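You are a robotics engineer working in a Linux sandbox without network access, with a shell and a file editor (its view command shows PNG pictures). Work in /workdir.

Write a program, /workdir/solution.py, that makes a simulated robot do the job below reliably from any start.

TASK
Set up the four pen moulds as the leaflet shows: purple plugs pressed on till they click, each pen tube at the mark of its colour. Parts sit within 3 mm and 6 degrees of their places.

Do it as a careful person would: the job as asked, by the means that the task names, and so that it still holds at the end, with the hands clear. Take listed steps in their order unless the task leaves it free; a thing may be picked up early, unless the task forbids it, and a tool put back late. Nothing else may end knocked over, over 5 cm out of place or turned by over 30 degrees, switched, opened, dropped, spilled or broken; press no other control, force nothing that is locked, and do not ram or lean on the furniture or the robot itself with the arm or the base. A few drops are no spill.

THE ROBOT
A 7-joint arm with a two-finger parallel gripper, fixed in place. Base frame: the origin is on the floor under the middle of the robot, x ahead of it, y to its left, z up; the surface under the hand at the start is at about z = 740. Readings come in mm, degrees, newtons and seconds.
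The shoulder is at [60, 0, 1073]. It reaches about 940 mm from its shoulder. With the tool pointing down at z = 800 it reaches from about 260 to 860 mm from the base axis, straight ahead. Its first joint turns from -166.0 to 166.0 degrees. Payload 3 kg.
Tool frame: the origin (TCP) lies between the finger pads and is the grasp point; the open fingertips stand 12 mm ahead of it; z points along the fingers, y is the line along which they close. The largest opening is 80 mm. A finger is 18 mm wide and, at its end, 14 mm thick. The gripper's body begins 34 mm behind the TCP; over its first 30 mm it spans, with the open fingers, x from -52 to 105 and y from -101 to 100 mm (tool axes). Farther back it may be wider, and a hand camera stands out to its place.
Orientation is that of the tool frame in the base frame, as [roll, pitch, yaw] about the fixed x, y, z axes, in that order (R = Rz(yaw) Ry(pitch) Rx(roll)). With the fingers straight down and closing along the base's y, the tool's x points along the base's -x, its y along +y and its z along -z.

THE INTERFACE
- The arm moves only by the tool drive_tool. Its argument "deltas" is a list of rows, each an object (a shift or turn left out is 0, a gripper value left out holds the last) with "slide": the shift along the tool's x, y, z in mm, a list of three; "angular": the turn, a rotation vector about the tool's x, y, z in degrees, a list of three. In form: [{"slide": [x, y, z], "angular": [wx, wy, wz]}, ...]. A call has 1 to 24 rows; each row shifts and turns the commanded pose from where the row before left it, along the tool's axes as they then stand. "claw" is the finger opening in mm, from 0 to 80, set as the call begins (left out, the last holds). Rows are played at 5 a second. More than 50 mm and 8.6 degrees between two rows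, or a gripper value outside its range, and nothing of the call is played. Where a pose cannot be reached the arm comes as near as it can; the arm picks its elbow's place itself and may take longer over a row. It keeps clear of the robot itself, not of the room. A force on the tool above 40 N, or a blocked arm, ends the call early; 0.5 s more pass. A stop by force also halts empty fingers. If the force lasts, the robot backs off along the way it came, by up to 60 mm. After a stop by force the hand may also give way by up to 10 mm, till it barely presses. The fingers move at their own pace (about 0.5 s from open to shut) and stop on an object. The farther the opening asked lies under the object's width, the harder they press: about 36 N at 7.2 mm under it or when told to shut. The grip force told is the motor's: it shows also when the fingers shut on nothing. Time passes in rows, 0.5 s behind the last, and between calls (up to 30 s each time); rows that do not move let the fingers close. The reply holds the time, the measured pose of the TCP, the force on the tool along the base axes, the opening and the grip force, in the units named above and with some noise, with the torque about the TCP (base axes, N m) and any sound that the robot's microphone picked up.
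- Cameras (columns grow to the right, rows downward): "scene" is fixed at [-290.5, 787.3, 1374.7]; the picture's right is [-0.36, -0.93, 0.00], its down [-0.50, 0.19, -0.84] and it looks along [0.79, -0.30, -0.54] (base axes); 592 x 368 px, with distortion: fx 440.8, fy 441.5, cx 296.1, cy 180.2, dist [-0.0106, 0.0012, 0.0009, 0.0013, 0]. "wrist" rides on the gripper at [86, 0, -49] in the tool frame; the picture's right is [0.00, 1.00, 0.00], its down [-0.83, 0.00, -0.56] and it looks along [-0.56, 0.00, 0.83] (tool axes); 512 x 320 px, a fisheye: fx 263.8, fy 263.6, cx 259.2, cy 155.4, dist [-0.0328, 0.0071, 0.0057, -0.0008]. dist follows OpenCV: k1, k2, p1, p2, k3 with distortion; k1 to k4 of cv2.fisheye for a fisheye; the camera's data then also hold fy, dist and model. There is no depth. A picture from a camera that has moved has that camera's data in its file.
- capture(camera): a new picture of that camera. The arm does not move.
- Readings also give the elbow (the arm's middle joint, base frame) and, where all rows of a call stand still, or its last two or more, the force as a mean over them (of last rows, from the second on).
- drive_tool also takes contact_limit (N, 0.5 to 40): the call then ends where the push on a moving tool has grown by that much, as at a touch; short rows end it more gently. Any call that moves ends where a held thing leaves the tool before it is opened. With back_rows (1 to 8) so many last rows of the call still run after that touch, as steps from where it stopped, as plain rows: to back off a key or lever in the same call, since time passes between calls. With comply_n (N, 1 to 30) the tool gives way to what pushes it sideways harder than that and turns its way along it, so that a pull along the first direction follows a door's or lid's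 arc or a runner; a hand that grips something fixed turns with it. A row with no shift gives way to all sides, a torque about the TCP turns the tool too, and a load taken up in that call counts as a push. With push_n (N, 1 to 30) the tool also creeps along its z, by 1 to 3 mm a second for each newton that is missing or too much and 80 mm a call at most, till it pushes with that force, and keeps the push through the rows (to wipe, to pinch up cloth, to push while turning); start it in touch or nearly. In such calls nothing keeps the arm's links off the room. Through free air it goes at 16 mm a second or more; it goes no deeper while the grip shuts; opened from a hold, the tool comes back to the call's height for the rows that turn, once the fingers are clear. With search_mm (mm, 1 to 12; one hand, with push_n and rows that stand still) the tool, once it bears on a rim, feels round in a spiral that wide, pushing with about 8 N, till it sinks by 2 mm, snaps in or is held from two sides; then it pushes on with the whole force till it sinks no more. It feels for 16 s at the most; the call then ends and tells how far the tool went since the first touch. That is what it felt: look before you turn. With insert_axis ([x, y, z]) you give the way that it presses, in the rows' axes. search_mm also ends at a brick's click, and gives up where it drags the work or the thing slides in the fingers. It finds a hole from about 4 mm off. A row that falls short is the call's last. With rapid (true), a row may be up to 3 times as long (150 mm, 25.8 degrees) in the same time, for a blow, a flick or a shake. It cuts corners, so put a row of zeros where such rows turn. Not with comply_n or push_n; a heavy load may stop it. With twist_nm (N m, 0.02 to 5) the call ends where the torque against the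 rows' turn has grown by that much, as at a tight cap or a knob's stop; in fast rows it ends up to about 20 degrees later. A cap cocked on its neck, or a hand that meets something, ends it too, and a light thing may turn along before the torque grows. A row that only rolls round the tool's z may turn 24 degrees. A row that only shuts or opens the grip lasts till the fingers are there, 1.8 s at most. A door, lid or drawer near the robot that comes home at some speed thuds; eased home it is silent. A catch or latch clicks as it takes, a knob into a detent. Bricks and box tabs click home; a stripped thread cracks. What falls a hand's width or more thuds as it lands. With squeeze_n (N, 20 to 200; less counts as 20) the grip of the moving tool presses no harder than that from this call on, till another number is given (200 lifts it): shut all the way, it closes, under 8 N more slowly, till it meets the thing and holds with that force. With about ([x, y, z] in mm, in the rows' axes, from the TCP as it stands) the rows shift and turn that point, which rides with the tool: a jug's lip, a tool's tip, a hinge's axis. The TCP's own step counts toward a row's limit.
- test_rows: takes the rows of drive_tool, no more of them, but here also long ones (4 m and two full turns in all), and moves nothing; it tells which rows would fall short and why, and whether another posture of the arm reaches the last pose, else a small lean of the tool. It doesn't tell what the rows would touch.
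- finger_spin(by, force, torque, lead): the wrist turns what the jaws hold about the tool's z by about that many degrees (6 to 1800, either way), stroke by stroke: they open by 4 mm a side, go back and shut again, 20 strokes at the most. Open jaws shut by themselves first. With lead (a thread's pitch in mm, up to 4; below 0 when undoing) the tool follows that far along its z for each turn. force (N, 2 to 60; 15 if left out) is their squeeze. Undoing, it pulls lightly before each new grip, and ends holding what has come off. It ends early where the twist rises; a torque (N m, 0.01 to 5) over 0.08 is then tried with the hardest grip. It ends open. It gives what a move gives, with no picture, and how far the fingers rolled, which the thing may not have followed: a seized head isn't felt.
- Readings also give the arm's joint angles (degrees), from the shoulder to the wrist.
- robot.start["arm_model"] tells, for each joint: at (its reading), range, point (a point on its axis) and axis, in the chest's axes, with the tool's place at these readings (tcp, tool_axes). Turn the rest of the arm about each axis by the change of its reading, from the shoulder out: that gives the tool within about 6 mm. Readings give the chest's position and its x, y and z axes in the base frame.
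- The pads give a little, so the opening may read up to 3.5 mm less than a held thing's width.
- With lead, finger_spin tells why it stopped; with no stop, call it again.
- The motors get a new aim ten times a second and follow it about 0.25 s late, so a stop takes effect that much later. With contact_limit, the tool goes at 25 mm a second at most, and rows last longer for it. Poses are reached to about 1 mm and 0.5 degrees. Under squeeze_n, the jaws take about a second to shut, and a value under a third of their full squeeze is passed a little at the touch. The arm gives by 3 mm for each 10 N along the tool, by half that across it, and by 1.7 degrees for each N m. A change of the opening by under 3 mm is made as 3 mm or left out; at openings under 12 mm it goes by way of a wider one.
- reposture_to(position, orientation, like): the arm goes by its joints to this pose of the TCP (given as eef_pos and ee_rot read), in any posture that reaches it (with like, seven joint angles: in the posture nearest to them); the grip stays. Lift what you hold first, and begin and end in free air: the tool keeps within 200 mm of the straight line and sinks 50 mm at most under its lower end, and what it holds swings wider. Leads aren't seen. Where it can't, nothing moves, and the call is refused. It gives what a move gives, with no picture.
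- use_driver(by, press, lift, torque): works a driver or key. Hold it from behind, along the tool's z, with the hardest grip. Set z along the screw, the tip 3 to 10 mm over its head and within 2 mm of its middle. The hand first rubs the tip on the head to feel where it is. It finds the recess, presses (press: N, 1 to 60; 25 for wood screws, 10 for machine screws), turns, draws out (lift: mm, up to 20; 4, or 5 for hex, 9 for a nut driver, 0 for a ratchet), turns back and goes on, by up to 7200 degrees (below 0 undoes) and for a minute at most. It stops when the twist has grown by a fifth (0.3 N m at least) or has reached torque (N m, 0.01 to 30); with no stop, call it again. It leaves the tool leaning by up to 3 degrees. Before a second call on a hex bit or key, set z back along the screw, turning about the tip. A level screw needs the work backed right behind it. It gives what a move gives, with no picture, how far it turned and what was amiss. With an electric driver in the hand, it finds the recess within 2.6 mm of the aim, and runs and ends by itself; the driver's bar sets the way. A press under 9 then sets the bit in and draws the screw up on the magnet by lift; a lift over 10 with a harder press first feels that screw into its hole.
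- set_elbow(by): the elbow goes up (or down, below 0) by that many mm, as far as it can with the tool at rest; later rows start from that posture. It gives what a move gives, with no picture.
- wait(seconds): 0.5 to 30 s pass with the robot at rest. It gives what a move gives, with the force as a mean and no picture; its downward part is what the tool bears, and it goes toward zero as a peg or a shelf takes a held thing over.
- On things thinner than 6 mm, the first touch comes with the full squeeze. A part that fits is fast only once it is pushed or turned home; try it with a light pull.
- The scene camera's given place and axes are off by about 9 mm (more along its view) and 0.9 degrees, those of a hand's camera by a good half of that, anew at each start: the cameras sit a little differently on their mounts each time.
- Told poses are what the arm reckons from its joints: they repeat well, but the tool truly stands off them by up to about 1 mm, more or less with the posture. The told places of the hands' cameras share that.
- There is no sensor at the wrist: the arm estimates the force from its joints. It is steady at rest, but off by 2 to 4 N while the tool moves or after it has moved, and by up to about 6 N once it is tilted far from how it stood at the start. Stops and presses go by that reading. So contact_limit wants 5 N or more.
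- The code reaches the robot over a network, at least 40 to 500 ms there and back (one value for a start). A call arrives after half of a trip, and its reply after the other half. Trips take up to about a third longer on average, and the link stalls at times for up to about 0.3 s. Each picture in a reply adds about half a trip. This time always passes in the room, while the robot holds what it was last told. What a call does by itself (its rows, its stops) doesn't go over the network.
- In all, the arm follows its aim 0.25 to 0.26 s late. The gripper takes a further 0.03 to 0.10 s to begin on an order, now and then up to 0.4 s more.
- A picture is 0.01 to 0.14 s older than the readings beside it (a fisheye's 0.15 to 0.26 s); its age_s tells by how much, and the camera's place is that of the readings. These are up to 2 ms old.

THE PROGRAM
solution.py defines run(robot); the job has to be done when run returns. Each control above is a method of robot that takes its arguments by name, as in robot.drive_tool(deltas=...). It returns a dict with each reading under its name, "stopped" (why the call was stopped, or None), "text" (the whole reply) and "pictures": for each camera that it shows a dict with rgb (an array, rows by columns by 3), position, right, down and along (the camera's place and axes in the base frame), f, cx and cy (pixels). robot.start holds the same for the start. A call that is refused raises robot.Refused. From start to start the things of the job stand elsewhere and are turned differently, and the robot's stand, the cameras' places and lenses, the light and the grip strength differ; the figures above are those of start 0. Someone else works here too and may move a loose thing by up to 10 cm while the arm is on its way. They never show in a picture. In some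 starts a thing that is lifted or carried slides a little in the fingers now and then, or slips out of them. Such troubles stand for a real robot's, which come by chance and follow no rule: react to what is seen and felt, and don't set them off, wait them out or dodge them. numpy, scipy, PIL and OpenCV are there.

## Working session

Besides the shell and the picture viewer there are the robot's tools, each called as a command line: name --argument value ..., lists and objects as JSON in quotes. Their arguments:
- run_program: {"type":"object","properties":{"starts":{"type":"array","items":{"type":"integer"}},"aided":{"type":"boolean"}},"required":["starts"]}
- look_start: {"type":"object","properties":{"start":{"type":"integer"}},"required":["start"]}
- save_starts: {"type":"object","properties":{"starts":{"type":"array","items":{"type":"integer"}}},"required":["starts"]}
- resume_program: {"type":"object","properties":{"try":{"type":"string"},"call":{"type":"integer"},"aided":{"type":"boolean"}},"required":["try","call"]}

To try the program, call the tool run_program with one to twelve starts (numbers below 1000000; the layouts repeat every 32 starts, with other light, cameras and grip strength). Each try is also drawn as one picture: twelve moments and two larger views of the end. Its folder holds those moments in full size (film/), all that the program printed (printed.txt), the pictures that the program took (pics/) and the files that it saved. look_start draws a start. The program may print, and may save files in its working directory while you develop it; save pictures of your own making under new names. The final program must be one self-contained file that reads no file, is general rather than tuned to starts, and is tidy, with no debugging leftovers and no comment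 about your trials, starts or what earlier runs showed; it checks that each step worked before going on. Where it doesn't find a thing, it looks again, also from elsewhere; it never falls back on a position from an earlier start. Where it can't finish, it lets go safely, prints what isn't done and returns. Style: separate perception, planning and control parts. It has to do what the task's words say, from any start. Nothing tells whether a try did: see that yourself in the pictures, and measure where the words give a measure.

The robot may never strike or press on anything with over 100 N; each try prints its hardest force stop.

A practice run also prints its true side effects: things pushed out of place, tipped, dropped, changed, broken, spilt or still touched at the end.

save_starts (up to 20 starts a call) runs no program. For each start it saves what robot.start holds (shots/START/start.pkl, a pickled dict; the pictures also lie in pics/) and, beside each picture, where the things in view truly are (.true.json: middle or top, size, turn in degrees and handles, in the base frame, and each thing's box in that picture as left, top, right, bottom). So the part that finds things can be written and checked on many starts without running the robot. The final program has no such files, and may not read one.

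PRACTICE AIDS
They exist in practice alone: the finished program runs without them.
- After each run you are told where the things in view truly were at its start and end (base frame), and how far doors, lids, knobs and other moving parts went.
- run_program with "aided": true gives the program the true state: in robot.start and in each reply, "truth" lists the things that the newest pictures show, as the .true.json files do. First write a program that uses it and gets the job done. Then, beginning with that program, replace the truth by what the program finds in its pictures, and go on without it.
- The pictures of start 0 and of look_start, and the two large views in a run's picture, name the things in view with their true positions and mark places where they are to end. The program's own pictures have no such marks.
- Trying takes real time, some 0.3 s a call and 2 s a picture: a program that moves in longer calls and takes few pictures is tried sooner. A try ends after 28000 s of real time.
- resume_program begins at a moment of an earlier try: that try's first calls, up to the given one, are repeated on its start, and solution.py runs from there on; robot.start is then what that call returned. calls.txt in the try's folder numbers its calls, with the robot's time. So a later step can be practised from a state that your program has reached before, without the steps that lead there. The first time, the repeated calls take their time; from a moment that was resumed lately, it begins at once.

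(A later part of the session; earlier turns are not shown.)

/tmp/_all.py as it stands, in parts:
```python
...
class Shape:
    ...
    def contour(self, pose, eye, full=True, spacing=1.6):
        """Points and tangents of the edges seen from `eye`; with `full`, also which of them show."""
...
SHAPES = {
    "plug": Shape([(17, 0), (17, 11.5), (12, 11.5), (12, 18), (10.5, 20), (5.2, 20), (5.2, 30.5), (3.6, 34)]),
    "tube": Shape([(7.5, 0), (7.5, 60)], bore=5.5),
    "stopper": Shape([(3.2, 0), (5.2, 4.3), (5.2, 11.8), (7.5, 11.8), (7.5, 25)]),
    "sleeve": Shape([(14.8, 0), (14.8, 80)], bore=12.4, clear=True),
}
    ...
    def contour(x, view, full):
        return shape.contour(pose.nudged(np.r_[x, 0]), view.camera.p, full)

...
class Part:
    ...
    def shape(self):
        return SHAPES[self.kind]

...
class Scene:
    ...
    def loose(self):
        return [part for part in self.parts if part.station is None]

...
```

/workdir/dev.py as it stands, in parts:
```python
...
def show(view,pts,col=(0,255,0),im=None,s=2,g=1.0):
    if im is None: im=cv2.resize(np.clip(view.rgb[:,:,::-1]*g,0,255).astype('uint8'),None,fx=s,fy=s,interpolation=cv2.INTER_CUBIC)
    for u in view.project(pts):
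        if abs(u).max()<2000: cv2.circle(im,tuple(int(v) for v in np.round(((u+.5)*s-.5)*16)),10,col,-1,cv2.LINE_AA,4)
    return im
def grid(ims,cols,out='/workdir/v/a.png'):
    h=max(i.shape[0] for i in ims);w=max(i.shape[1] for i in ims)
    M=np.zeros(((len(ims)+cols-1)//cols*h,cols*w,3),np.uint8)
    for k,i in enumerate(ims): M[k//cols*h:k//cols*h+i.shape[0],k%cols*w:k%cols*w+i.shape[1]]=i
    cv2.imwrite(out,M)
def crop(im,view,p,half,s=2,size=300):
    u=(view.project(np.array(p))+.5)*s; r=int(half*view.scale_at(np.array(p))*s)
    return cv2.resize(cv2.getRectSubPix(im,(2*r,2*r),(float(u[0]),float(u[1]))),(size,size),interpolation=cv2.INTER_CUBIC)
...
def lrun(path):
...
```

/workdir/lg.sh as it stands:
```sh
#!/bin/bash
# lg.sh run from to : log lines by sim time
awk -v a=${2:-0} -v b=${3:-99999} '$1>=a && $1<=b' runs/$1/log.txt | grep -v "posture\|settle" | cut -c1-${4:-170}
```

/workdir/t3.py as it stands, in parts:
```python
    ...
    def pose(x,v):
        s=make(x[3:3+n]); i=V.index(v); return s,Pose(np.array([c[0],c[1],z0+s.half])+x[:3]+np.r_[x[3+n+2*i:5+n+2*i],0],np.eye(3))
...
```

run_program --starts '[21,22,23,24,26,27,28,29,31,10,13]' --aided true

```text
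start 21: the program ran to its end; ended at 1132 s after 655 calls; force stops 0; side effects: none; picture: runs/023_start21/film.png
truly, at the start (base frame, mm): pen mould base middle [531.0, 8.0, 767.0], turned -90.0 degrees; pen tube middle [560.0, 458.0, 748.0], turned 178.0 degrees; top stopper middle [650.0, -341.0, 764.0], turned 7.0 degrees; clear sleeve middle [499.0, -192.0, 792.0], turned 169.0 degrees; pen tube middle [518.0, 407.0, 782.0], turned 151.0 degrees; top stopper middle [459.0, -21.0, 764.0], turned 9.0 degrees; clear sleeve middle [569.0, -463.0, 755.0], turned 177.0 degrees; pen tube middle [589.0, 354.0, 782.0], turned 112.0 degrees; top stopper middle [672.0, -38.0, 752.0], turned -64.0 degrees; clear sleeve middle [638.0, -224.0, 792.0], turned 131.0 degrees; pen tube middle [461.0, 305.0, 782.0], turned -61.0 degrees; top stopper middle [651.0, -464.0, 747.0], turned -4.0 degrees; clear sleeve middle [608.0, -369.0, 792.0], turned -90.0 degrees; foot plug middle [541.0, 271.0, 769.0], turned 172.0 degrees; foot plug middle [474.0, 206.0, 769.0], turned 88.0 degrees; foot plug middle [624.0, 277.0, 769.0], turned -4.0 degrees
truly, at the end (base frame, mm): pen mould base middle [531.0, 8.0, 767.0], turned -90.0 degrees; pen tube middle [540.0, 101.0, 824.0], turned 105.0 degrees; top stopper middle [539.0, -85.0, 856.0], turned 153.0 degrees; clear sleeve middle [539.0, 101.0, 825.0], turned -161.0 degrees; pen tube middle [540.0, 39.0, 824.0], turned -150.0 degrees; top stopper middle [540.0, 101.0, 856.0], turned 54.0 degrees; clear sleeve middle [539.0, -85.0, 825.0], turned -104.0 degrees; pen tube middle [539.0, -22.0, 824.0], turned 65.0 degrees; top stopper middle [539.0, 39.0, 856.0], turned -34.0 degrees; clear sleeve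 middle [539.0, -23.0, 825.0], turned 87.0 degrees; pen tube middle [540.0, -85.0, 824.0], turned -106.0 degrees; top stopper middle [539.0, -23.0, 856.0], turned 50.0 degrees; clear sleeve middle [540.0, 39.0, 825.0], turned -102.0 degrees; foot plug middle [539.0, 39.0, 791.0], turned -173.0 degrees; foot plug middle [539.0, 101.0, 791.0], turned 88.0 degrees; foot plug middle [539.0, -85.0, 791.0], turned -108.0 degrees
Setback: the part has slipped out of the fingers.
Setback: the fingers have missed the stopper.
Setback: the part has slipped out of the fingers.
Setback: the part has slipped out of the fingers.
Setback: the part has slipped out of the fingers.
All four moulds are set up.
real 703s cpu 76s sim 1132s calls 655 pics 147

start 22: the program ran to its end; ended at 1327 s after 647 calls; force stops 0; side effects: none; picture: runs/023_start22/film.png
truly, at the start (base frame, mm): pen mould base middle [594.0, -271.0, 767.0], turned -146.0 degrees; pen tube middle [597.0, 234.0, 782.0], turned 137.0 degrees; top stopper middle [504.0, -518.0, 752.0], turned -74.0 degrees; clear sleeve middle [454.0, -493.0, 755.0], turned -85.0 degrees; pen tube middle [533.0, 284.0, 748.0], turned 0.0 degrees; top stopper middle [553.0, -445.0, 764.0], turned -168.0 degrees; clear sleeve middle [651.0, -551.0, 792.0], turned 47.0 degrees; pen tube middle [598.0, 165.0, 782.0], turned -31.0 degrees; top stopper middle [697.0, -110.0, 764.0], turned -107.0 degrees; clear sleeve middle [458.0, -565.0, 755.0], turned -89.0 degrees; pen tube middle [522.0, 180.0, 782.0], turned 67.0 degrees; top stopper middle [543.0, -91.0, 764.0], turned 22.0 degrees; clear sleeve middle [709.0, -414.0, 792.0], turned 175.0 degrees; foot plug middle [577.0, 89.0, 769.0], turned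 104.0 degrees; foot plug middle [527.0, -35.0, 769.0], turned 91.0 degrees; foot plug middle [653.0, 82.0, 769.0], turned -88.0 degrees
truly, at the end (base frame, mm): pen mould base middle [594.0, -271.0, 767.0], turned -146.0 degrees; pen tube middle [676.0, -226.0, 824.0], turned 141.0 degrees; top stopper middle [521.0, -329.0, 856.0], turned 171.0 degrees; clear sleeve middle [573.0, -294.0, 825.0], turned -156.0 degrees; pen tube middle [624.0, -261.0, 824.0], turned 94.0 degrees; top stopper middle [573.0, -294.0, 856.0], turned -154.0 degrees; clear sleeve middle [624.0, -260.0, 825.0], turned 34.0 degrees; pen tube middle [573.0, -295.0, 824.0], turned -26.0 degrees; top stopper middle [624.0, -260.0, 856.0], turned -133.0 degrees; clear sleeve middle [522.0, -329.0, 825.0], turned 171.0 degrees; pen tube middle [521.0, -329.0, 824.0], turned 72.0 degrees; top stopper middle [676.0, -225.0, 856.0], turned 27.0 degrees; clear sleeve middle [676.0, -226.0, 825.0], turned 179.0 degrees; foot plug middle [624.0, -260.0, 791.0], turned 27.0 degrees; foot plug middle [676.0, -226.0, 791.0], turned 96.0 degrees; foot plug middle [573.0, -295.0, 791.0], turned -139.0 degrees
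Setback: the part has slipped out of the fingers.
Setback: the plug is not where it was.
Setback: the part has slipped out of the fingers.
Setback: the part has slipped out of the fingers.
All four moulds are set up.
real 757s cpu 68s sim 1326s calls 647 pics 145

start 23: the program ran to its end; ended at 1178 s after 638 calls; force stops 0; side effects: none; picture: runs/023_start23/film.png
truly, at the start (base frame, mm): pen mould base middle [517.0, -107.0, 765.0], turned 168.0 degrees; pen tube middle [639.0, 277.0, 782.0], turned 118.0 degrees; top stopper middle [546.0, -520.0, 764.0], turned 3.0 degrees; clear sleeve middle [576.0, -218.0, 792.0], turned 119.0 degrees; pen tube middle [529.0, 308.0, 748.0], turned 1.0 degrees; top stopper middle [514.0, -466.0, 764.0], turned 154.0 degrees; clear sleeve middle [586.0, -541.0, 792.0], turned -93.0 degrees; pen tube middle [637.0, 199.0, 782.0], turned -75.0 degrees; top stopper middle [743.0, -354.0, 752.0], turned 153.0 degrees; clear sleeve middle [440.0, -394.0, 754.0], turned 85.0 degrees; pen tube middle [475.0, 204.0, 748.0], turned 90.0 degrees; top stopper middle [695.0, -389.0, 764.0], turned 114.0 degrees; clear sleeve middle [556.0, -349.0, 792.0], turned 157.0 degrees; foot plug middle [568.0, 112.0, 769.0], turned -13.0 degrees; foot plug middle [594.0, 41.0, 769.0], turned 0.0 degrees; foot plug middle [658.0, 105.0, 769.0], turned 0.0 degrees
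truly, at the end (base frame, mm): pen mould base middle [517.0, -107.0, 765.0], turned 168.0 degrees; pen tube middle [606.0, -134.0, 824.0], turned 106.0 degrees; top stopper middle [545.0, -121.0, 854.0], turned -160.0 degrees; clear sleeve middle [606.0, -134.0, 825.0], turned 62.0 degrees; pen tube middle [545.0, -121.0, 823.0], turned 33.0 degrees; top stopper middle [605.0, -134.0, 855.0], turned 51.0 degrees; clear sleeve middle [544.0, -121.0, 824.0], turned -117.0 degrees; pen tube middle [484.0, -108.0, 822.0], turned -86.0 degrees; top stopper middle [423.0, -96.0, 852.0], turned -39.0 degrees; clear sleeve middle [424.0, -96.0, 822.0], turned -56.0 degrees; pen tube middle [424.0, -96.0, 821.0], turned 33.0 degrees; top stopper middle [484.0, -108.0, 853.0], turned 100.0 degrees; clear sleeve middle [484.0, -109.0, 823.0], turned 145.0 degrees; foot plug middle [606.0, -134.0, 791.0], turned 5.0 degrees; foot plug middle [546.0, -121.0, 790.0], turned -12.0 degrees; foot plug middle [485.0, -108.0, 789.0], turned -57.0 degrees
Setback: the part has slipped out of the fingers.
All four moulds are set up.
real 748s cpu 73s sim 1177s calls 638 pics 140

start 24: the program ran to its end; ended at 972 s after 547 calls; force stops 0; side effects: none; picture: runs/023_start24/film.png
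truly, at the start (base frame, mm): pen mould base middle [545.0, -55.0, 767.0], turned 89.0 degrees; pen tube middle [654.0, 387.0, 770.0], turned 105.0 degrees; top stopper middle [522.0, -294.0, 764.0], turned 101.0 degrees; clear sleeve middle [517.0, -237.0, 792.0], turned -78.0 degrees; pen tube middle [594.0, 335.0, 782.0], turned -90.0 degrees; top stopper middle [693.0, -310.0, 764.0], turned 155.0 degrees; clear sleeve middle [528.0, -460.0, 792.0], turned -172.0 degrees; pen tube middle [622.0, 294.0, 782.0], turned -110.0 degrees; top stopper middle [660.0, -8.0, 764.0], turned 12.0 degrees; clear sleeve middle [661.0, -407.0, 792.0], turned 56.0 degrees; pen tube middle [519.0, 317.0, 782.0], turned -134.0 degrees; top stopper middle [585.0, -434.0, 764.0], turned -148.0 degrees; clear sleeve middle [602.0, -321.0, 792.0], turned 15.0 degrees; foot plug middle [444.0, 201.0, 752.0], turned -171.0 degrees; foot plug middle [594.0, 141.0, 769.0], turned 0.0 degrees; foot plug middle [658.0, 205.0, 769.0], turned 0.0 degrees
truly, at the end (base frame, mm): pen mould base middle [545.0, -55.0, 767.0], turned 89.0 degrees; pen tube middle [536.0, -148.0, 824.0], turned 59.0 degrees; top stopper middle [537.0, -86.0, 856.0], turned -170.0 degrees; clear sleeve middle [537.0, -148.0, 825.0], turned -152.0 degrees; pen tube middle [537.0, -86.0, 824.0], turned 149.0 degrees; top stopper middle [538.0, -24.0, 856.0], turned 94.0 degrees; clear sleeve middle [538.0, -24.0, 825.0], turned 142.0 degrees; pen tube middle [538.0, -24.0, 824.0], turned -154.0 degrees; top stopper middle [537.0, -149.0, 856.0], turned -63.0 degrees; clear sleeve middle [538.0, 38.0, 825.0], turned 100.0 degrees; pen tube middle [539.0, 38.0, 824.0], turned -90.0 degrees; top stopper middle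 [538.0, 38.0, 856.0], turned 17.0 degrees; clear sleeve middle [537.0, -86.0, 825.0], turned -31.0 degrees; foot plug middle [538.0, 38.0, 791.0], turned 82.0 degrees; foot plug middle [536.0, -148.0, 791.0], turned -46.0 degrees; foot plug middle [538.0, -24.0, 791.0], turned -106.0 degrees
All four moulds are set up.
real 637s cpu 65s sim 972s calls 547 pics 121

start 26: the program ran to its end; ended at 1201 s after 664 calls; force stops 0; side effects: none; picture: runs/023_start26/film.png
truly, at the start (base frame, mm): pen mould base middle [522.0, -12.0, 765.0], turned 174.0 degrees; pen tube middle [656.0, 360.0, 748.0], turned 1.0 degrees; top stopper middle [527.0, -335.0, 764.0], turned 38.0 degrees; clear sleeve middle [459.0, -298.0, 755.0], turned -88.0 degrees; pen tube middle [579.0, 321.0, 782.0], turned -51.0 degrees; top stopper middle [701.0, -505.0, 764.0], turned 34.0 degrees; clear sleeve middle [514.0, -497.0, 792.0], turned 64.0 degrees; pen tube middle [644.0, 199.0, 782.0], turned 83.0 degrees; top stopper middle [746.0, -304.0, 752.0], turned 55.0 degrees; clear sleeve middle [645.0, -441.0, 792.0], turned 142.0 degrees; pen tube middle [534.0, 260.0, 782.0], turned 3.0 degrees; top stopper middle [585.0, -424.0, 764.0], turned 13.0 degrees; clear sleeve middle [589.0, -375.0, 792.0], turned -117.0 degrees; foot plug middle [533.0, 152.0, 769.0], turned -118.0 degrees; foot plug middle [463.0, 88.0, 752.0], turned -141.0 degrees; foot plug middle [658.0, 155.0, 769.0], turned 0.0 degrees
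truly, at the end (base frame, mm): pen mould base middle [523.0, -12.0, 765.0], turned 174.0 degrees; pen tube middle [613.0, -29.0, 824.0], turned -156.0 degrees; top stopper middle [613.0, -29.0, 855.0], turned -73.0 degrees; clear sleeve middle [428.0, -11.0, 822.0], turned -74.0 degrees; pen tube middle [551.0, -23.0, 823.0], turned -55.0 degrees; top stopper middle [551.0, -23.0, 854.0], turned 43.0 degrees; clear sleeve middle [551.0, -23.0, 824.0], turned 59.0 degrees; pen tube middle [490.0, -17.0, 822.0], turned 77.0 degrees; top stopper middle [428.0, -11.0, 852.0], turned 57.0 degrees; clear sleeve middle [490.0, -17.0, 823.0], turned 136.0 degrees; pen tube middle [428.0, -11.0, 821.0], turned -3.0 degrees; top stopper middle [490.0, -17.0, 853.0], turned 172.0 degrees; clear sleeve middle [614.0, -30.0, 825.0], turned -122.0 degrees; foot plug middle [614.0, -29.0, 791.0], turned -154.0 degrees; foot plug middle [429.0, -11.0, 788.0], turned -28.0 degrees; foot plug middle [490.0, -17.0, 789.0], turned 73.0 degrees
Setback: the part has slipped out of the fingers.
Setback: no stopper could be taken.
Setback: the part has slipped out of the fingers.
All four moulds are set up.
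real 737s cpu 85s sim 1201s calls 664 pics 150

start 27: the program ran to its end; ended at 1343 s after 690 calls; force stops 0; side effects: none; picture: runs/023_start27/film.png
truly, at the start (base frame, mm): pen mould base middle [600.0, 293.0, 767.0], turned -46.0 degrees; pen tube middle [349.0, 592.0, 782.0], turned -83.0 degrees; top stopper middle [497.0, 257.0, 747.0], turned -48.0 degrees; clear sleeve middle [734.0, 101.0, 792.0], turned 9.0 degrees; pen tube middle [276.0, 606.0, 748.0], turned -137.0 degrees; top stopper middle [595.0, 159.0, 748.0], turned 116.0 degrees; clear sleeve middle [858.0, 73.0, 792.0], turned -157.0 degrees; pen tube middle [450.0, 594.0, 782.0], turned -89.0 degrees; top stopper middle [687.0, 300.0, 764.0], turned 62.0 degrees; clear sleeve middle [785.0, -69.0, 755.0], turned 136.0 degrees; pen tube middle [387.0, 500.0, 782.0], turned -132.0 degrees; top stopper middle [909.0, 152.0, 764.0], turned -127.0 degrees; clear sleeve middle [908.0, 235.0, 754.0], turned -46.0 degrees; foot plug middle [429.0, 404.0, 769.0], turned 45.0 degrees; foot plug middle [481.0, 433.0, 769.0], turned 44.0 degrees; foot plug middle [472.0, 498.0, 769.0], turned -59.0 degrees
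truly, at the end (base frame, mm): pen mould base middle [600.0, 293.0, 767.0], turned -46.0 degrees; pen tube middle [540.0, 365.0, 824.0], turned -129.0 degrees; top stopper middle [627.0, 276.0, 856.0], turned -118.0 degrees; clear sleeve middle [584.0, 321.0, 825.0], turned -51.0 degrees; pen tube middle [584.0, 321.0, 824.0], turned -151.0 degrees; top stopper middle [583.0, 321.0, 856.0], turned 76.0 degrees; clear sleeve middle [541.0, 365.0, 825.0], turned 144.0 degrees; pen tube middle [627.0, 276.0, 824.0], turned -149.0 degrees; top stopper middle [541.0, 364.0, 856.0], turned -163.0 degrees; clear sleeve middle [628.0, 277.0, 825.0], turned -11.0 degrees; pen tube middle [671.0, 232.0, 824.0], turned 169.0 degrees; top stopper middle [670.0, 232.0, 856.0], turned 23.0 degrees; clear sleeve middle [670.0, 232.0, 825.0], turned -151.0 degrees; foot plug middle [540.0, 365.0, 791.0], turned -15.0 degrees; foot plug middle [584.0, 321.0, 791.0], turned -61.0 degrees; foot plug middle [627.0, 276.0, 791.0], turned 91.0 degrees
Setback: the part has slipped out of the fingers.
Setback: the fingers have missed the plug.
Setback: the part has slipped out of the fingers.
All four moulds are set up.
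real 767s cpu 87s sim 1342s calls 690 pics 152

start 28: the program ran to its end; ended at 1069 s after 633 calls; force stops 0; side effects: none; picture: runs/023_start28/film.png
truly, at the start (base frame, mm): pen mould base middle [561.0, -28.0, 766.0], turned -15.0 degrees; pen tube middle [646.0, 423.0, 782.0], turned 174.0 degrees; top stopper middle [755.0, -334.0, 747.0], turned -97.0 degrees; clear sleeve middle [549.0, -288.0, 792.0], turned -117.0 degrees; pen tube middle [529.0, 392.0, 782.0], turned -174.0 degrees; top stopper middle [640.0, -261.0, 765.0], turned -9.0 degrees; clear sleeve middle [685.0, -396.0, 792.0], turned 46.0 degrees; pen tube middle [678.0, 370.0, 782.0], turned -176.0 degrees; top stopper middle [688.0, -138.0, 764.0], turned 46.0 degrees; clear sleeve middle [683.0, -288.0, 792.0], turned 50.0 degrees; pen tube middle [567.0, 369.0, 782.0], turned 135.0 degrees; top stopper middle [634.0, -362.0, 764.0], turned -35.0 degrees; clear sleeve middle [546.0, -195.0, 792.0], turned 78.0 degrees; foot plug middle [537.0, 223.0, 769.0], turned 96.0 degrees; foot plug middle [581.0, 151.0, 769.0], turned 168.0 degrees; foot plug middle [634.0, 276.0, 769.0], turned -142.0 degrees
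truly, at the end (base frame, mm): pen mould base middle [562.0, -28.0, 766.0], turned -15.0 degrees; pen tube middle [474.0, 4.0, 822.0], turned 174.0 degrees; top stopper middle [653.0, -44.0, 856.0], turned 50.0 degrees; clear sleeve middle [534.0, -13.0, 823.0], turned -132.0 degrees; pen tube middle [534.0, -12.0, 822.0], turned 172.0 degrees; top stopper middle [593.0, -29.0, 855.0], turned -9.0 degrees; clear sleeve middle [653.0, -45.0, 825.0], turned 30.0 degrees; pen tube middle [593.0, -29.0, 823.0], turned 169.0 degrees; top stopper middle [474.0, 4.0, 853.0], turned -29.0 degrees; clear sleeve middle [594.0, -29.0, 824.0], turned 34.0 degrees; pen tube middle [653.0, -45.0, 824.0], turned -149.0 degrees; top stopper middle [533.0, -12.0, 854.0], turned 130.0 degrees; clear sleeve middle [473.0, 4.0, 823.0], turned 77.0 degrees; foot plug middle [474.0, 4.0, 789.0], turned 97.0 degrees; foot plug middle [534.0, -12.0, 789.0], turned 152.0 degrees; foot plug middle [654.0, -45.0, 791.0], turned 143.0 degrees
Setback: the part has slipped out of the fingers.
Setback: the fingers have missed the blue tube.
All four moulds are set up.
real 698s cpu 79s sim 1069s calls 633 pics 146

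start 29: the program ran to its end; ended at 1713 s after 878 calls; force stops 0; side effects: pm stopper3 on the floor; picture: runs/023_start29/film.png
truly, at the start (base frame, mm): pen mould base middle [520.0, -10.0, 765.0], turned -123.0 degrees; pen tube middle [692.0, 340.0, 782.0], turned 94.0 degrees; top stopper middle [557.0, -356.0, 764.0], turned -86.0 degrees; clear sleeve middle [699.0, -268.0, 792.0], turned 67.0 degrees; pen tube middle [615.0, 376.0, 782.0], turned -24.0 degrees; top stopper middle [572.0, -436.0, 764.0], turned -3.0 degrees; clear sleeve middle [531.0, -260.0, 792.0], turned 126.0 degrees; pen tube middle [694.0, 257.0, 782.0], turned 26.0 degrees; top stopper middle [682.0, 38.0, 764.0], turned -35.0 degrees; clear sleeve middle [564.0, -521.0, 755.0], turned -179.0 degrees; pen tube middle [575.0, 307.0, 782.0], turned 25.0 degrees; top stopper middle [453.0, -311.0, 747.0], turned -83.0 degrees; clear sleeve middle [701.0, -324.0, 792.0], turned 92.0 degrees; foot plug middle [555.0, 232.0, 769.0], turned -55.0 degrees; foot plug middle [614.0, 183.0, 769.0], turned 93.0 degrees; foot plug middle [668.0, 206.0, 769.0], turned -1.0 degrees
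truly, at the end (base frame, mm): pen mould base middle [521.0, -9.0, 766.0], turned -122.0 degrees; pen tube middle [574.0, 66.0, 826.0], turned 123.0 degrees; top stopper middle [571.0, 66.0, 857.0], turned -135.0 degrees; clear sleeve middle [699.0, -268.0, 792.0], turned 67.0 degrees; pen tube middle [540.0, 13.0, 824.0], turned 5.0 degrees; top stopper middle [505.0, -39.0, 853.0], turned -42.0 degrees; clear sleeve middle [531.0, -260.0, 792.0], turned 126.0 degrees; pen tube middle [507.0, -39.0, 822.0], turned 55.0 degrees; top stopper middle [538.0, 13.0, 855.0], turned -24.0 degrees; clear sleeve middle [564.0, -521.0, 755.0], turned -179.0 degrees; pen tube middle [475.0, -92.0, 820.0], turned 53.0 degrees; clear sleeve middle [701.0, -324.0, 792.0], turned 92.0 degrees; foot plug middle [576.0, 65.0, 793.0], turned -100.0 degrees; foot plug middle [543.0, 13.0, 791.0], turned 127.0 degrees; foot plug middle [477.0, -92.0, 787.0], turned 177.0 degrees; foot plug middle [510.0, -39.0, 789.0], turned 13.0 degrees
Setback: the part has slipped out of the fingers.
Setback: the fingers have missed the stopper.
Setback: the stopper has swung round in the fingers.
Setback: the part has slipped out of the fingers.
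Setback: no stopper could be taken.
Setback: no stopper could be taken.
Setback: no stopper could be taken.
Setback: no stopper could be taken.
Setback: no stopper could be taken.
Setback: no stopper could be taken.
Setback: no stopper could be taken.
Setback: no stopper could be taken.
Not done: blue mould: stopper; red mould: sleeve; yellow mould: sleeve; green mould: sleeve; blue mould: sleeve
real 897s cpu 129s sim 1712s calls 878 pics 236

start 31: the program ran to its end; ended at 902 s after 533 calls; force stops 0; side effects: none; picture: runs/023_start31/film.png
truly, at the start (base frame, mm): pen mould base middle [581.0, 8.0, 767.0], turned -90.0 degrees; pen tube middle [661.0, 458.0, 748.0], turned 0.0 degrees; top stopper middle [512.0, -421.0, 752.0], turned 165.0 degrees; clear sleeve middle [507.0, -179.0, 792.0], turned 156.0 degrees; pen tube middle [549.0, 437.0, 770.0], turned -60.0 degrees; top stopper middle [614.0, -363.0, 764.0], turned 71.0 degrees; clear sleeve middle [583.0, -313.0, 792.0], turned -23.0 degrees; pen tube middle [629.0, 351.0, 782.0], turned -105.0 degrees; top stopper middle [655.0, 27.0, 764.0], turned -71.0 degrees; clear sleeve middle [747.0, -151.0, 754.0], turned 94.0 degrees; pen tube middle [535.0, 333.0, 782.0], turned 40.0 degrees; top stopper middle [497.0, -69.0, 752.0], turned -8.0 degrees; clear sleeve middle [760.0, -342.0, 755.0], turned 90.0 degrees; foot plug middle [599.0, 290.0, 769.0], turned -17.0 degrees; foot plug middle [543.0, 212.0, 769.0], turned -6.0 degrees; foot plug middle [670.0, 294.0, 769.0], turned -17.0 degrees
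truly, at the end (base frame, mm): pen mould base middle [581.0, 8.0, 767.0], turned -90.0 degrees; pen tube middle [589.0, 101.0, 824.0], turned -77.0 degrees; top stopper middle [590.0, -86.0, 856.0], turned 120.0 degrees; clear sleeve middle [590.0, 101.0, 825.0], turned -159.0 degrees; pen tube middle [590.0, 39.0, 824.0], turned -15.0 degrees; top stopper middle [590.0, 39.0, 856.0], turned -154.0 degrees; clear sleeve middle [589.0, 39.0, 825.0], turned 23.0 degrees; pen tube middle [589.0, -23.0, 824.0], turned -150.0 degrees; top stopper middle [589.0, 101.0, 856.0], turned 154.0 degrees; clear sleeve middle [589.0, -85.0, 825.0], turned -75.0 degrees; pen tube middle [590.0, -85.0, 824.0], turned -3.0 degrees; top stopper middle [589.0, -24.0, 856.0], turned -97.0 degrees; clear sleeve middle [590.0, -23.0, 825.0], turned 18.0 degrees; foot plug middle [589.0, 39.0, 791.0], turned 102.0 degrees; foot plug middle [589.0, 101.0, 791.0], turned 10.0 degrees; foot plug middle [589.0, -85.0, 791.0], turned -166.0 degrees
All four moulds are set up.
real 580s cpu 58s sim 902s calls 533 pics 115

start 10: the program ran to its end; ended at 1203 s after 719 calls; force stops 0; side effects: none; picture: runs/023_start10/film.png
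truly, at the start (base frame, mm): pen mould base middle [582.0, 381.0, 767.0], turned -45.0 degrees; pen tube middle [333.0, 713.0, 782.0], turned -74.0 degrees; top stopper middle [533.0, 294.0, 747.0], turned -44.0 degrees; clear sleeve middle [909.0, 170.0, 792.0], turned 109.0 degrees; pen tube middle [307.0, 744.0, 748.0], turned -141.0 degrees; top stopper middle [822.0, 61.0, 764.0], turned -122.0 degrees; clear sleeve middle [786.0, 167.0, 792.0], turned -73.0 degrees; pen tube middle [393.0, 642.0, 782.0], turned -166.0 degrees; top stopper middle [674.0, 457.0, 764.0], turned -24.0 degrees; clear sleeve middle [880.0, 329.0, 754.0], turned 135.0 degrees; pen tube middle [318.0, 566.0, 782.0], turned -113.0 degrees; top stopper middle [846.0, 165.0, 764.0], turned -26.0 degrees; clear sleeve middle [632.0, 136.0, 755.0], turned 136.0 degrees; foot plug middle [362.0, 540.0, 769.0], turned -94.0 degrees; foot plug middle [462.0, 520.0, 769.0], turned 45.0 degrees; foot plug middle [420.0, 602.0, 769.0], turned -143.0 degrees
truly, at the end (base frame, mm): pen mould base middle [582.0, 381.0, 767.0], turned -45.0 degrees; pen tube middle [521.0, 452.0, 824.0], turned -119.0 degrees; top stopper middle [609.0, 364.0, 856.0], turned -118.0 degrees; clear sleeve middle [566.0, 408.0, 825.0], turned -56.0 degrees; pen tube middle [566.0, 409.0, 824.0], turned -149.0 degrees; top stopper middle [566.0, 408.0, 856.0], turned 172.0 degrees; clear sleeve middle [522.0, 453.0, 825.0], turned 77.0 degrees; pen tube middle [609.0, 364.0, 824.0], turned 149.0 degrees; top stopper middle [522.0, 452.0, 856.0], turned 156.0 degrees; clear sleeve middle [653.0, 321.0, 825.0], turned 45.0 degrees; pen tube middle [653.0, 321.0, 824.0], turned -174.0 degrees; top stopper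 middle [653.0, 321.0, 856.0], turned -51.0 degrees; clear sleeve middle [609.0, 364.0, 825.0], turned -3.0 degrees; foot plug middle [522.0, 452.0, 791.0], turned -49.0 degrees; foot plug middle [566.0, 409.0, 791.0], turned -31.0 degrees; foot plug middle [609.0, 365.0, 791.0], turned -98.0 degrees
Setback: no tube could be taken.
Setback: the part has slipped out of the fingers.
Setback: the part has slipped out of the fingers.
All four moulds are set up.
real 768s cpu 101s sim 1203s calls 719 pics 160

start 13: the program ran to its end; ended at 1216 s after 683 calls; force stops 0; side effects: none; picture: runs/023_start13/film.png
truly, at the start (base frame, mm): pen mould base middle [553.0, 412.0, 766.0], turned -132.0 degrees; pen tube middle [246.0, 747.0, 782.0], turned -98.0 degrees; top stopper middle [801.0, 300.0, 747.0], turned -38.0 degrees; clear sleeve middle [673.0, 60.0, 754.0], turned -10.0 degrees; pen tube middle [135.0, 718.0, 782.0], turned -164.0 degrees; top stopper middle [347.0, 428.0, 752.0], turned -93.0 degrees; clear sleeve middle [558.0, 265.0, 792.0], turned -31.0 degrees; pen tube middle [274.0, 728.0, 782.0], turned -45.0 degrees; top stopper middle [539.0, 563.0, 747.0], turned -50.0 degrees; clear sleeve middle [721.0, 340.0, 792.0], turned -170.0 degrees; pen tube middle [183.0, 649.0, 782.0], turned -19.0 degrees; top stopper middle [687.0, 249.0, 764.0], turned 112.0 degrees; clear sleeve middle [682.0, 184.0, 792.0], turned -89.0 degrees; foot plug middle [217.0, 571.0, 769.0], turned -96.0 degrees; foot plug middle [256.0, 507.0, 763.0], turned -86.0 degrees; foot plug middle [320.0, 681.0, 769.0], turned 45.0 degrees
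truly, at the end (base frame, mm): pen mould base middle [554.0, 412.0, 766.0], turned -132.0 degrees; pen tube middle [623.0, 476.0, 822.0], turned -94.0 degrees; top stopper middle [498.0, 338.0, 855.0], turned -131.0 degrees; clear sleeve middle [498.0, 338.0, 825.0], turned 63.0 degrees; pen tube middle [581.0, 430.0, 823.0], turned -161.0 degrees; top stopper middle [582.0, 431.0, 854.0], turned -90.0 degrees; clear sleeve middle [623.0, 477.0, 823.0], turned -57.0 degrees; pen tube middle [540.0, 385.0, 823.0], turned -117.0 degrees; top stopper middle [540.0, 385.0, 855.0], turned 41.0 degrees; clear sleeve middle [540.0, 384.0, 824.0], turned 149.0 degrees; pen tube middle [498.0, 339.0, 824.0], turned -16.0 degrees; top stopper middle [623.0, 477.0, 853.0], turned 114.0 degrees; clear sleeve middle [581.0, 431.0, 824.0], turned -87.0 degrees; foot plug middle [622.0, 476.0, 789.0], turned -108.0 degrees; foot plug middle [498.0, 338.0, 791.0], turned 154.0 degrees; foot plug middle [539.0, 384.0, 790.0], turned 108.0 degrees
Setback: the fingers have missed the plug.
All four moulds are set up.
real 748s cpu 87s sim 1216s calls 683 pics 152
```

```bash
cd /workdir; grep -n "TASK\|TROUBLE\|stopped\|heard" runs/023_start29/log.txt | grep -v "snap" | sed -n 9,40p | cut -c1-200
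```

```text
92:  470 c237 TASK yellow tube tilt 0 at [ -4. 416.] r721 -> 1 slant 0 lean 0/4 cost 0.0+0.0+-0.0 open 25
106:  532 c269 TASK green tube tilt 0 at [ 77. 298.] r740 -> 2 slant 0 lean 0/4 cost 0.0+0.0+-0.0 open 25
119:  582 c292 TASK red tube tilt 0 at [ 74. 382.] r771 -> 0 slant 0 lean 0/4 cost 0.0+0.0+-0.0 open 25
137:  647 c325 TASK stopper tilt 0 at [ -50. -317.] r660 -> 0 slant 0 lean 0/4 cost 0.1+0.0+-0.0 open 25
150:  698 c349 TASK stopper tilt 0 at [68. 79.] r683 -> 1 slant 0 lean 0/4 cost 0.1+0.0+-0.0 open 25
163:  742 c373 TASK stopper tilt 0 at [ -33. -397.] r719 -> 2 slant 0 lean 0/4 cost 0.1+0.0+-0.0 open 25
168:  766 c383 TROUBLE the fingers have missed the stopper
170:  782 c393 TASK stopper tilt 90 at [  24. -382.] r758 -> 2 slant 67 lean 23/63 cost 0.2+0.1+0.8 open 25
180:  828 c414 TROUBLE the stopper has swung round in the fingers
186:  866 c429 TASK stopper tilt 90 at [-156.  359.] r563 -> 2 slant 75 lean 15/71 cost 0.2+0.1+1.0 open 25
200:  914 c452 TASK stopper tilt 90 at [-154. -274.] r549 -> 3 slant 90 lean 12/85 cost 0.1+0.4+1.6 open 25
211:  965 c474     heard: thud [-2.2, 2.0, 0.3]
212:  965 c474 TROUBLE the part has slipped out of the fingers
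213:  967 c475     heard: thud, thud, thud, thud [-2.4, 0.4, -1.6]
218: 1044 c517 TASK None
222: 1143 c574 TROUBLE no stopper could be taken
223: 1143 c574 TASK None
226: 1206 c607 TROUBLE no stopper could be taken
227: 1206 c607 TASK None
230: 1308 c664 TROUBLE no stopper could be taken
231: 1308 c664 TASK None
235: 1372 c697 TROUBLE no stopper could be taken
236: 1372 c697 TASK None
245: 1477 c754 TROUBLE no stopper could be taken
246: 1477 c754 TASK None
254: 1545 c788 TROUBLE no stopper could be taken
255: 1545 c788 TASK None
261: 1648 c845 TROUBLE no stopper could be taken
262: 1648 c845 TASK None
268: 1712 c878 TROUBLE no stopper could be taken
```

```bash
cd /workdir; ./lg.sh 023_start29 740 1045; grep -n "^4[5-7][0-9]" runs/023_start29/calls.txt | cut -c1-220 | sed -n 1,30p
```

```text
  742 c373    height v79 stopper 1 -0.4 1
  742 c373 TASK stopper tilt 0 at [ -33. -397.] r719 -> 2 slant 0 lean 0/4 cost 0.1+0.0+-0.0 open 25
  757 c379    again v81 stopper 0.43 [-0.1  0.2  0.1] tilt 0 err [-56.3 -13.    5.5] tilt 91
  762 c381    feel [-0.5  0.1 -0.8] F [-1.2  0.   1.5] ang 0.3
  764 c382    gap 0.0
  766 c383 TROUBLE the fingers have missed the stopper
  782 c393    again v84 stopper 1.25 [58.1 13.6 -4.7] tilt 91 err [1.9 0.6 0.8] tilt 91
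  782 c393 TASK stopper tilt 90 at [  24. -382.] r758 -> 2 slant 67 lean 23/63 cost 0.2+0.1+0.8 open 25
  798 c399    again v86 stopper 1.19 [-0.1 -0.  -0.1] tilt 91 err [1.8 0.5 0.6] tilt 91
  805 c402    feel [-0.6  0.2 -0. ] F [-1.4 -2.   2.6] ang 0.3
  807 c403    gap 12.9
  820 c408    held v87 0.0 gap 12.9 stopper true [-0.1 -0.9  0.2] tilt 5/4 
  820 c408    base v87 [ 0.2 -0.1  0.   0.   0.   0. ] 0.95 83
  824 c411    held v88 SWUNG gap 12.9 stopper true [ 0.  -0.4  0.3] tilt 5/4 
  824 c411    base v88 [-0.6  0.1  0.   0.   0.   0. ] 0.87 109
  828 c414    held v89 SWUNG gap 12.9 stopper true [ 0.2 -0.6 -0.2] tilt 4/4 
  828 c414 TROUBLE the stopper has swung round in the fingers
  846 c418    feel [0.1 0.1 0.8] F [-1.5 -1.6  1.1] ang 0.1
  866 c429    again v92 stopper 0.65 [-1.1 -0.8 -1.2] tilt 91 err [0.  0.8 1.5] tilt 91
  866 c429 TASK stopper tilt 90 at [-156.  359.] r563 -> 2 slant 75 lean 15/71 cost 0.2+0.1+1.0 open 25
  881 c435    again v94 stopper 0.72 [-0.2  0.1  0.1] tilt 91 err [-0.1  0.9  1.6] tilt 91
  886 c437    feel [0.8 0.6 0.3] F [-2.7 -0.9  2.9] ang 0.1
  888 c438    gap 12.9
  898 c442    held v95 0.0 gap 12.9 stopper true [-1.5 -0.7  1.2] tilt 5/4 
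  898 c442    base v95 [ 0.   0.1  0.   0.   0.  -0. ] 0.94 64
  903 c445    held v96 0.0 gap 12.9 stopper true [-0.8 -0.9  0.8] tilt 4/4 
  903 c445    base v96 [-0.1 -0.3  0.   0.   0.   0. ] 0.87 86
  905 c446    feel [ 0.4 -0.8 -0.2] F [-2.9  0.3  3.4] ang 0.3
  909 c448    feel [-0.3 -0.5 -0.4] F [-3.   2.5  2. ] ang 0.3
  914 c452    height v97 stopper 2 -0.2 1
  914 c452 TASK stopper tilt 90 at [-154. -274.] r549 -> 3 slant 90 lean 12/85 cost 0.1+0.4+1.6 open 25
  933 c459    again v99 stopper 0.93 [ 0.2 -1.1  0.2] tilt 91 err [ 1.1 -0.2  1.7] tilt 91
  938 c461    feel [-0.6 -0.8 -0.2] F [-2.3 -1.2  2.8] ang 0.1
  940 c462    gap 10.9
  955 c468    held v100 SLID -2.8 gap 10.6 stopper true [-1.4 -0.3  5. ] tilt 4/4 OFF
  955 c468    base v100 [-0.1  0.3  0.   0.   0.  -0. ] 0.77 42
  960 c471    held v101 0.0 gap 10.6 stopper true [-4.  -0.9  4.5] tilt 4/4 OFF
  960 c471    base v101 [-0.4 -0.2  0.   0.   0.  -0. ] 0.49 75
  962 c472    feel [ 0.1 -0.9 -0.5] F [-2.6  0.4  3.5] ang 0.2
  965 c474     heard: thud [-2.2, 2.0, 0.3]
  965 c474 TROUBLE the part has slipped out of the fingers
  967 c475     heard: thud, thud, thud, thud [-2.4, 0.4, -1.6]
  983 c484    again v104 stopper 0.00 [0.4 1.2 0. ] tilt 91 err [ -50.5 -271.  -104.3] tilt 4
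 1044 c517    base v115 [ 1.1 -0.2  0.4  0.1 -0.  -0. ] 0.85 788
 1044 c517 STOCK v115 sl0.78 sl0.69 sl0.68 sl0.67
 1044 c517 TASK None
450:450 912.3 s drive_tool
451:451 913.7 s wait
452:452 914.2 s capture
453:453 920.8 s drive_tool
454:454 923.4 s drive_tool
455:455 924.9 s wait
456:456 925.3 s capture
457:457 931.2 s drive_tool
458:458 932.6 s wait
459:459 933.1 s capture
460:460 935.1 s drive_tool
461:461 938.3 s drive_tool
462:462 940.3 s drive_tool
463:463 943.0 s drive_tool
464:464 945.1 s drive_tool
465:465 951.0 s drive_tool
466:466 953.1 s drive_tool
467:467 954.6 s wait
468:468 955.0 s capture
469:469 958.8 s drive_tool
470:470 960.2 s wait
471:471 960.6 s capture
472:472 962.2 s drive_tool
473:473 963.4 s drive_tool
474:474 964.9 s drive_tool
475:475 967.0 s drive_tool
476:476 971.5 s drive_tool
477:477 973.0 s wait
478:478 973.4 s capture
479:479 976.7 s drive_tool
```

```bash
cd /workdir; cat > t44.py <<'E'
# overlay of held part / target part, cropped
from dev import *
d,view,scene=lrun('runs/'+sys.argv[1])
ims=[]
for i in map(int,sys.argv[2:]):
    v=view(i); sc=scene(min(i+1,len(d['views'])-1))
    im=show(v,np.zeros((0,3)),s=3,g=1.2)
    if v.grip: im=show(v,SHAPES[v.grip.kind].contour(v.tool@v.grip.held,v.camera.p)[0][::3],im=im,s=3); c=(v.tool@v.grip.held).p
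    else:
        p=min(sc.loose(),key=lambda p:np.linalg.norm(p.pose.p-v.tool.p)); im=show(v,p.shape.contour(p.pose,v.camera.p)[0][::3],im=im,s=3); c=p.pose.p
    im=crop(im,v,c,45,3,420)
    cv2.putText(im,str(i),(8,24),0,.8,(0,255,255),2); ims.append(im)
grid(ims,3)
E
python3 t44.py 023_start29 98 99 100 101 87 88 89 80 81
```

```text
(no output)
```

View /workdir/v/a.png

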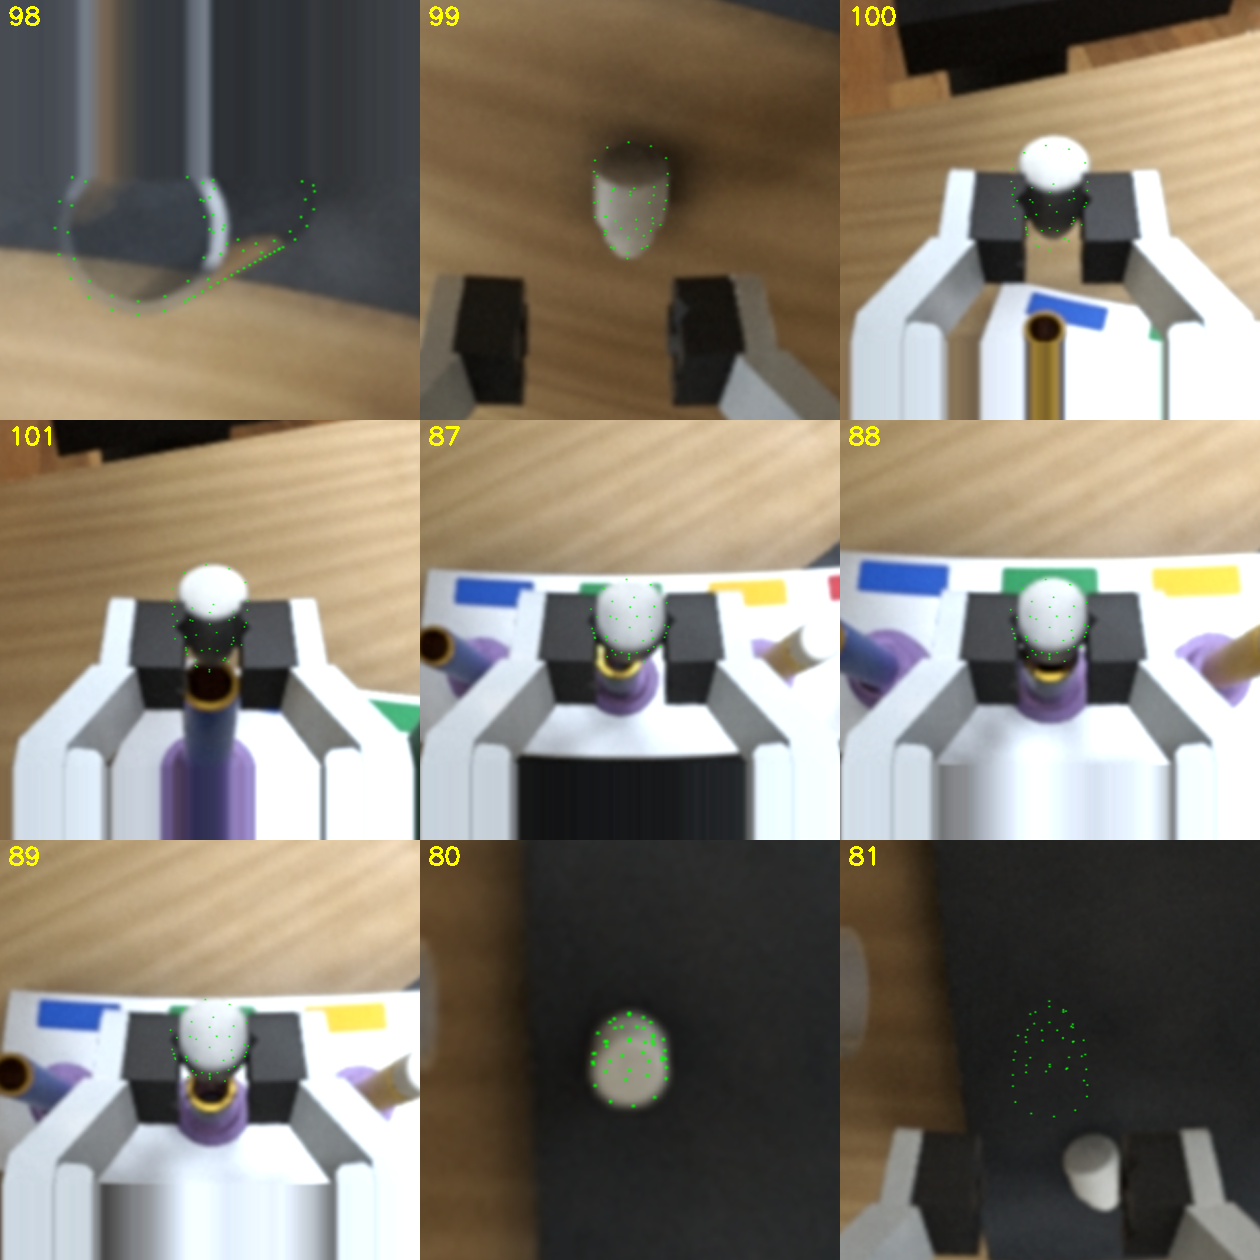

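```bash
cd /workdir; grep -H "SWUNG\|SLID\|OFF" runs/0{18,20,23}_*/log.txt | sed 's/runs\///; s/\/log.txt//' | cut -c1-150; echo; grep -H "TROUBLE" runs/0{18,20,23}_*/log.txt | sed 's/.*TROUBLE//' | sort | uniq -c | sort -rn
```

```text
018_start3:  161 c103    held v26 SLID 4.4 gap 22.5 plug true [-1.  -1.2  4.5] tilt 4/4 OFF
018_start3:  513 c332    held v72 0.0 gap 12.9 stopper true [-1.6 -0.3  3.1] tilt 5/4 OFF
018_start3:  517 c335    held v73 0.0 gap 12.9 stopper true [-1.9 -0.2  2.7] tilt 5/4 OFF
018_start3:  818 c509    held v115 SLID 2.6 gap 12.7 stopper true [-1.4 -0.5  2.4] tilt 5/4 
018_start4:  567 c333    held v73 SWUNG gap 12.9 stopper true [-0.6  1.2 -0.3] tilt 2/0 
018_start6:  282 c168    held v36 SLID 4.2 gap 14.4 plug true [ 1.3 -0.1  3.9] tilt 0/0 OFF
018_start6:  722 c426    held v92 SLID 2.6 gap 12.9 stopper true [ 2.3 -0.3  1. ] tilt 1/1 
020_start10:  372 c245    held v54 SLID 14.9 gap 14.5 tube true [-0.5  0.9 16. ] tilt 1/0 OFF
020_start10:  895 c542    held v120 SLID 3.6 gap 12.4 stopper true [-0.6  0.4  1.4] tilt 2/0 
020_start12:  600 c330    held v72 SWUNG gap 12.6 stopper true [-0.2  0.9 -0.5] tilt 1/0 
020_start12:  697 c381    held v82 SWUNG gap 12.9 stopper true [ 1.  -0.4  0.6] tilt 1/0 
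020_start12:  700 c384    held v83 SWUNG gap 12.9 stopper true [0.6 0.1 0.7] tilt 1/0 
020_start14:  607 c386    held v80 0.0 gap 13.0 stopper true [-1.8 -0.4 -2.4] tilt 2/0 OFF
020_start9:  162 c103    held v27 SLID 3.6 gap 22.4 plug true [-0.5 -0.1  4.5] tilt 1/0 OFF
020_start9:  576 c380    held v79 0.0 gap 12.6 stopper true [-0.5  0.2  3.5] tilt 1/0 OFF
023_start10:  904 c544    held v122 SLID 3.1 gap 12.4 stopper true [0.3 0.  0.6] tilt 1/0 
023_start22:  700 c338    held v75 0.0 gap 14.6 tube true [3.5 0.9 0.5] tilt 179/0 OFF
023_start22:  703 c341    held v76 0.0 gap 14.6 tube true [3.4 0.9 0.6] tilt 179/0 OFF
023_start23:  460 c247    held v54 0.0 gap 14.2 tube true [ 2.7 -0.2  1.7] tilt 179/1 OFF
023_start23:  466 c250    held v55 0.0 gap 14.2 tube true [2.7 0.3 1.5] tilt 179/1 OFF
023_start23:  468 c253    held v56 SLID 2.7 gap 14.2 tube true [3.  0.2 1.2] tilt 179/1 OFF
023_start23:  762 c422    held v87 SWUNG gap 13.0 stopper true [-1.1  0.3  0.3] tilt 1/1 
023_start28:  219 c134    held v31 SLID 2.8 gap 22.5 plug
023_start28:  786 c465    held v107 0.0 gap 12.8 stopper true [-0.5 -0.3  0.5] tilt 5/0 OFF
023_start29:  824 c411    held v88 SWUNG gap 12.9 stopper true [ 0.  -0.4  0.3] tilt 5/4 
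023_start29:  828 c414    held v89 SWUNG gap 12.9 stopper true [ 0.2 -0.6 -0.2] tilt 4/4 
023_start29:  955 c468    held v100 SLID -2.8 gap 10.6 stopper true [-1.4 -0.3  5. ] tilt 4/4 OFF
023_start29:  960 c471    held v101 0.0 gap 10.6 stopper true [-4.  -0.9  4.5] tilt 4/4 OFF

     30  the part has slipped out of the fingers
     18  no stopper could be taken
      9  no sleeve could be taken
      3  the plug is not where it was
      3  the fingers have missed the stopper
      3  the fingers have missed the plug
      2  the stopper has swung round in the fingers
      2  the fingers do not get round the stopper
      1  there is nowhere to look from
      1  the fingers have missed the blue tube
      1  the fingers do not get round the sleeve
      1  no tube could be taken
```

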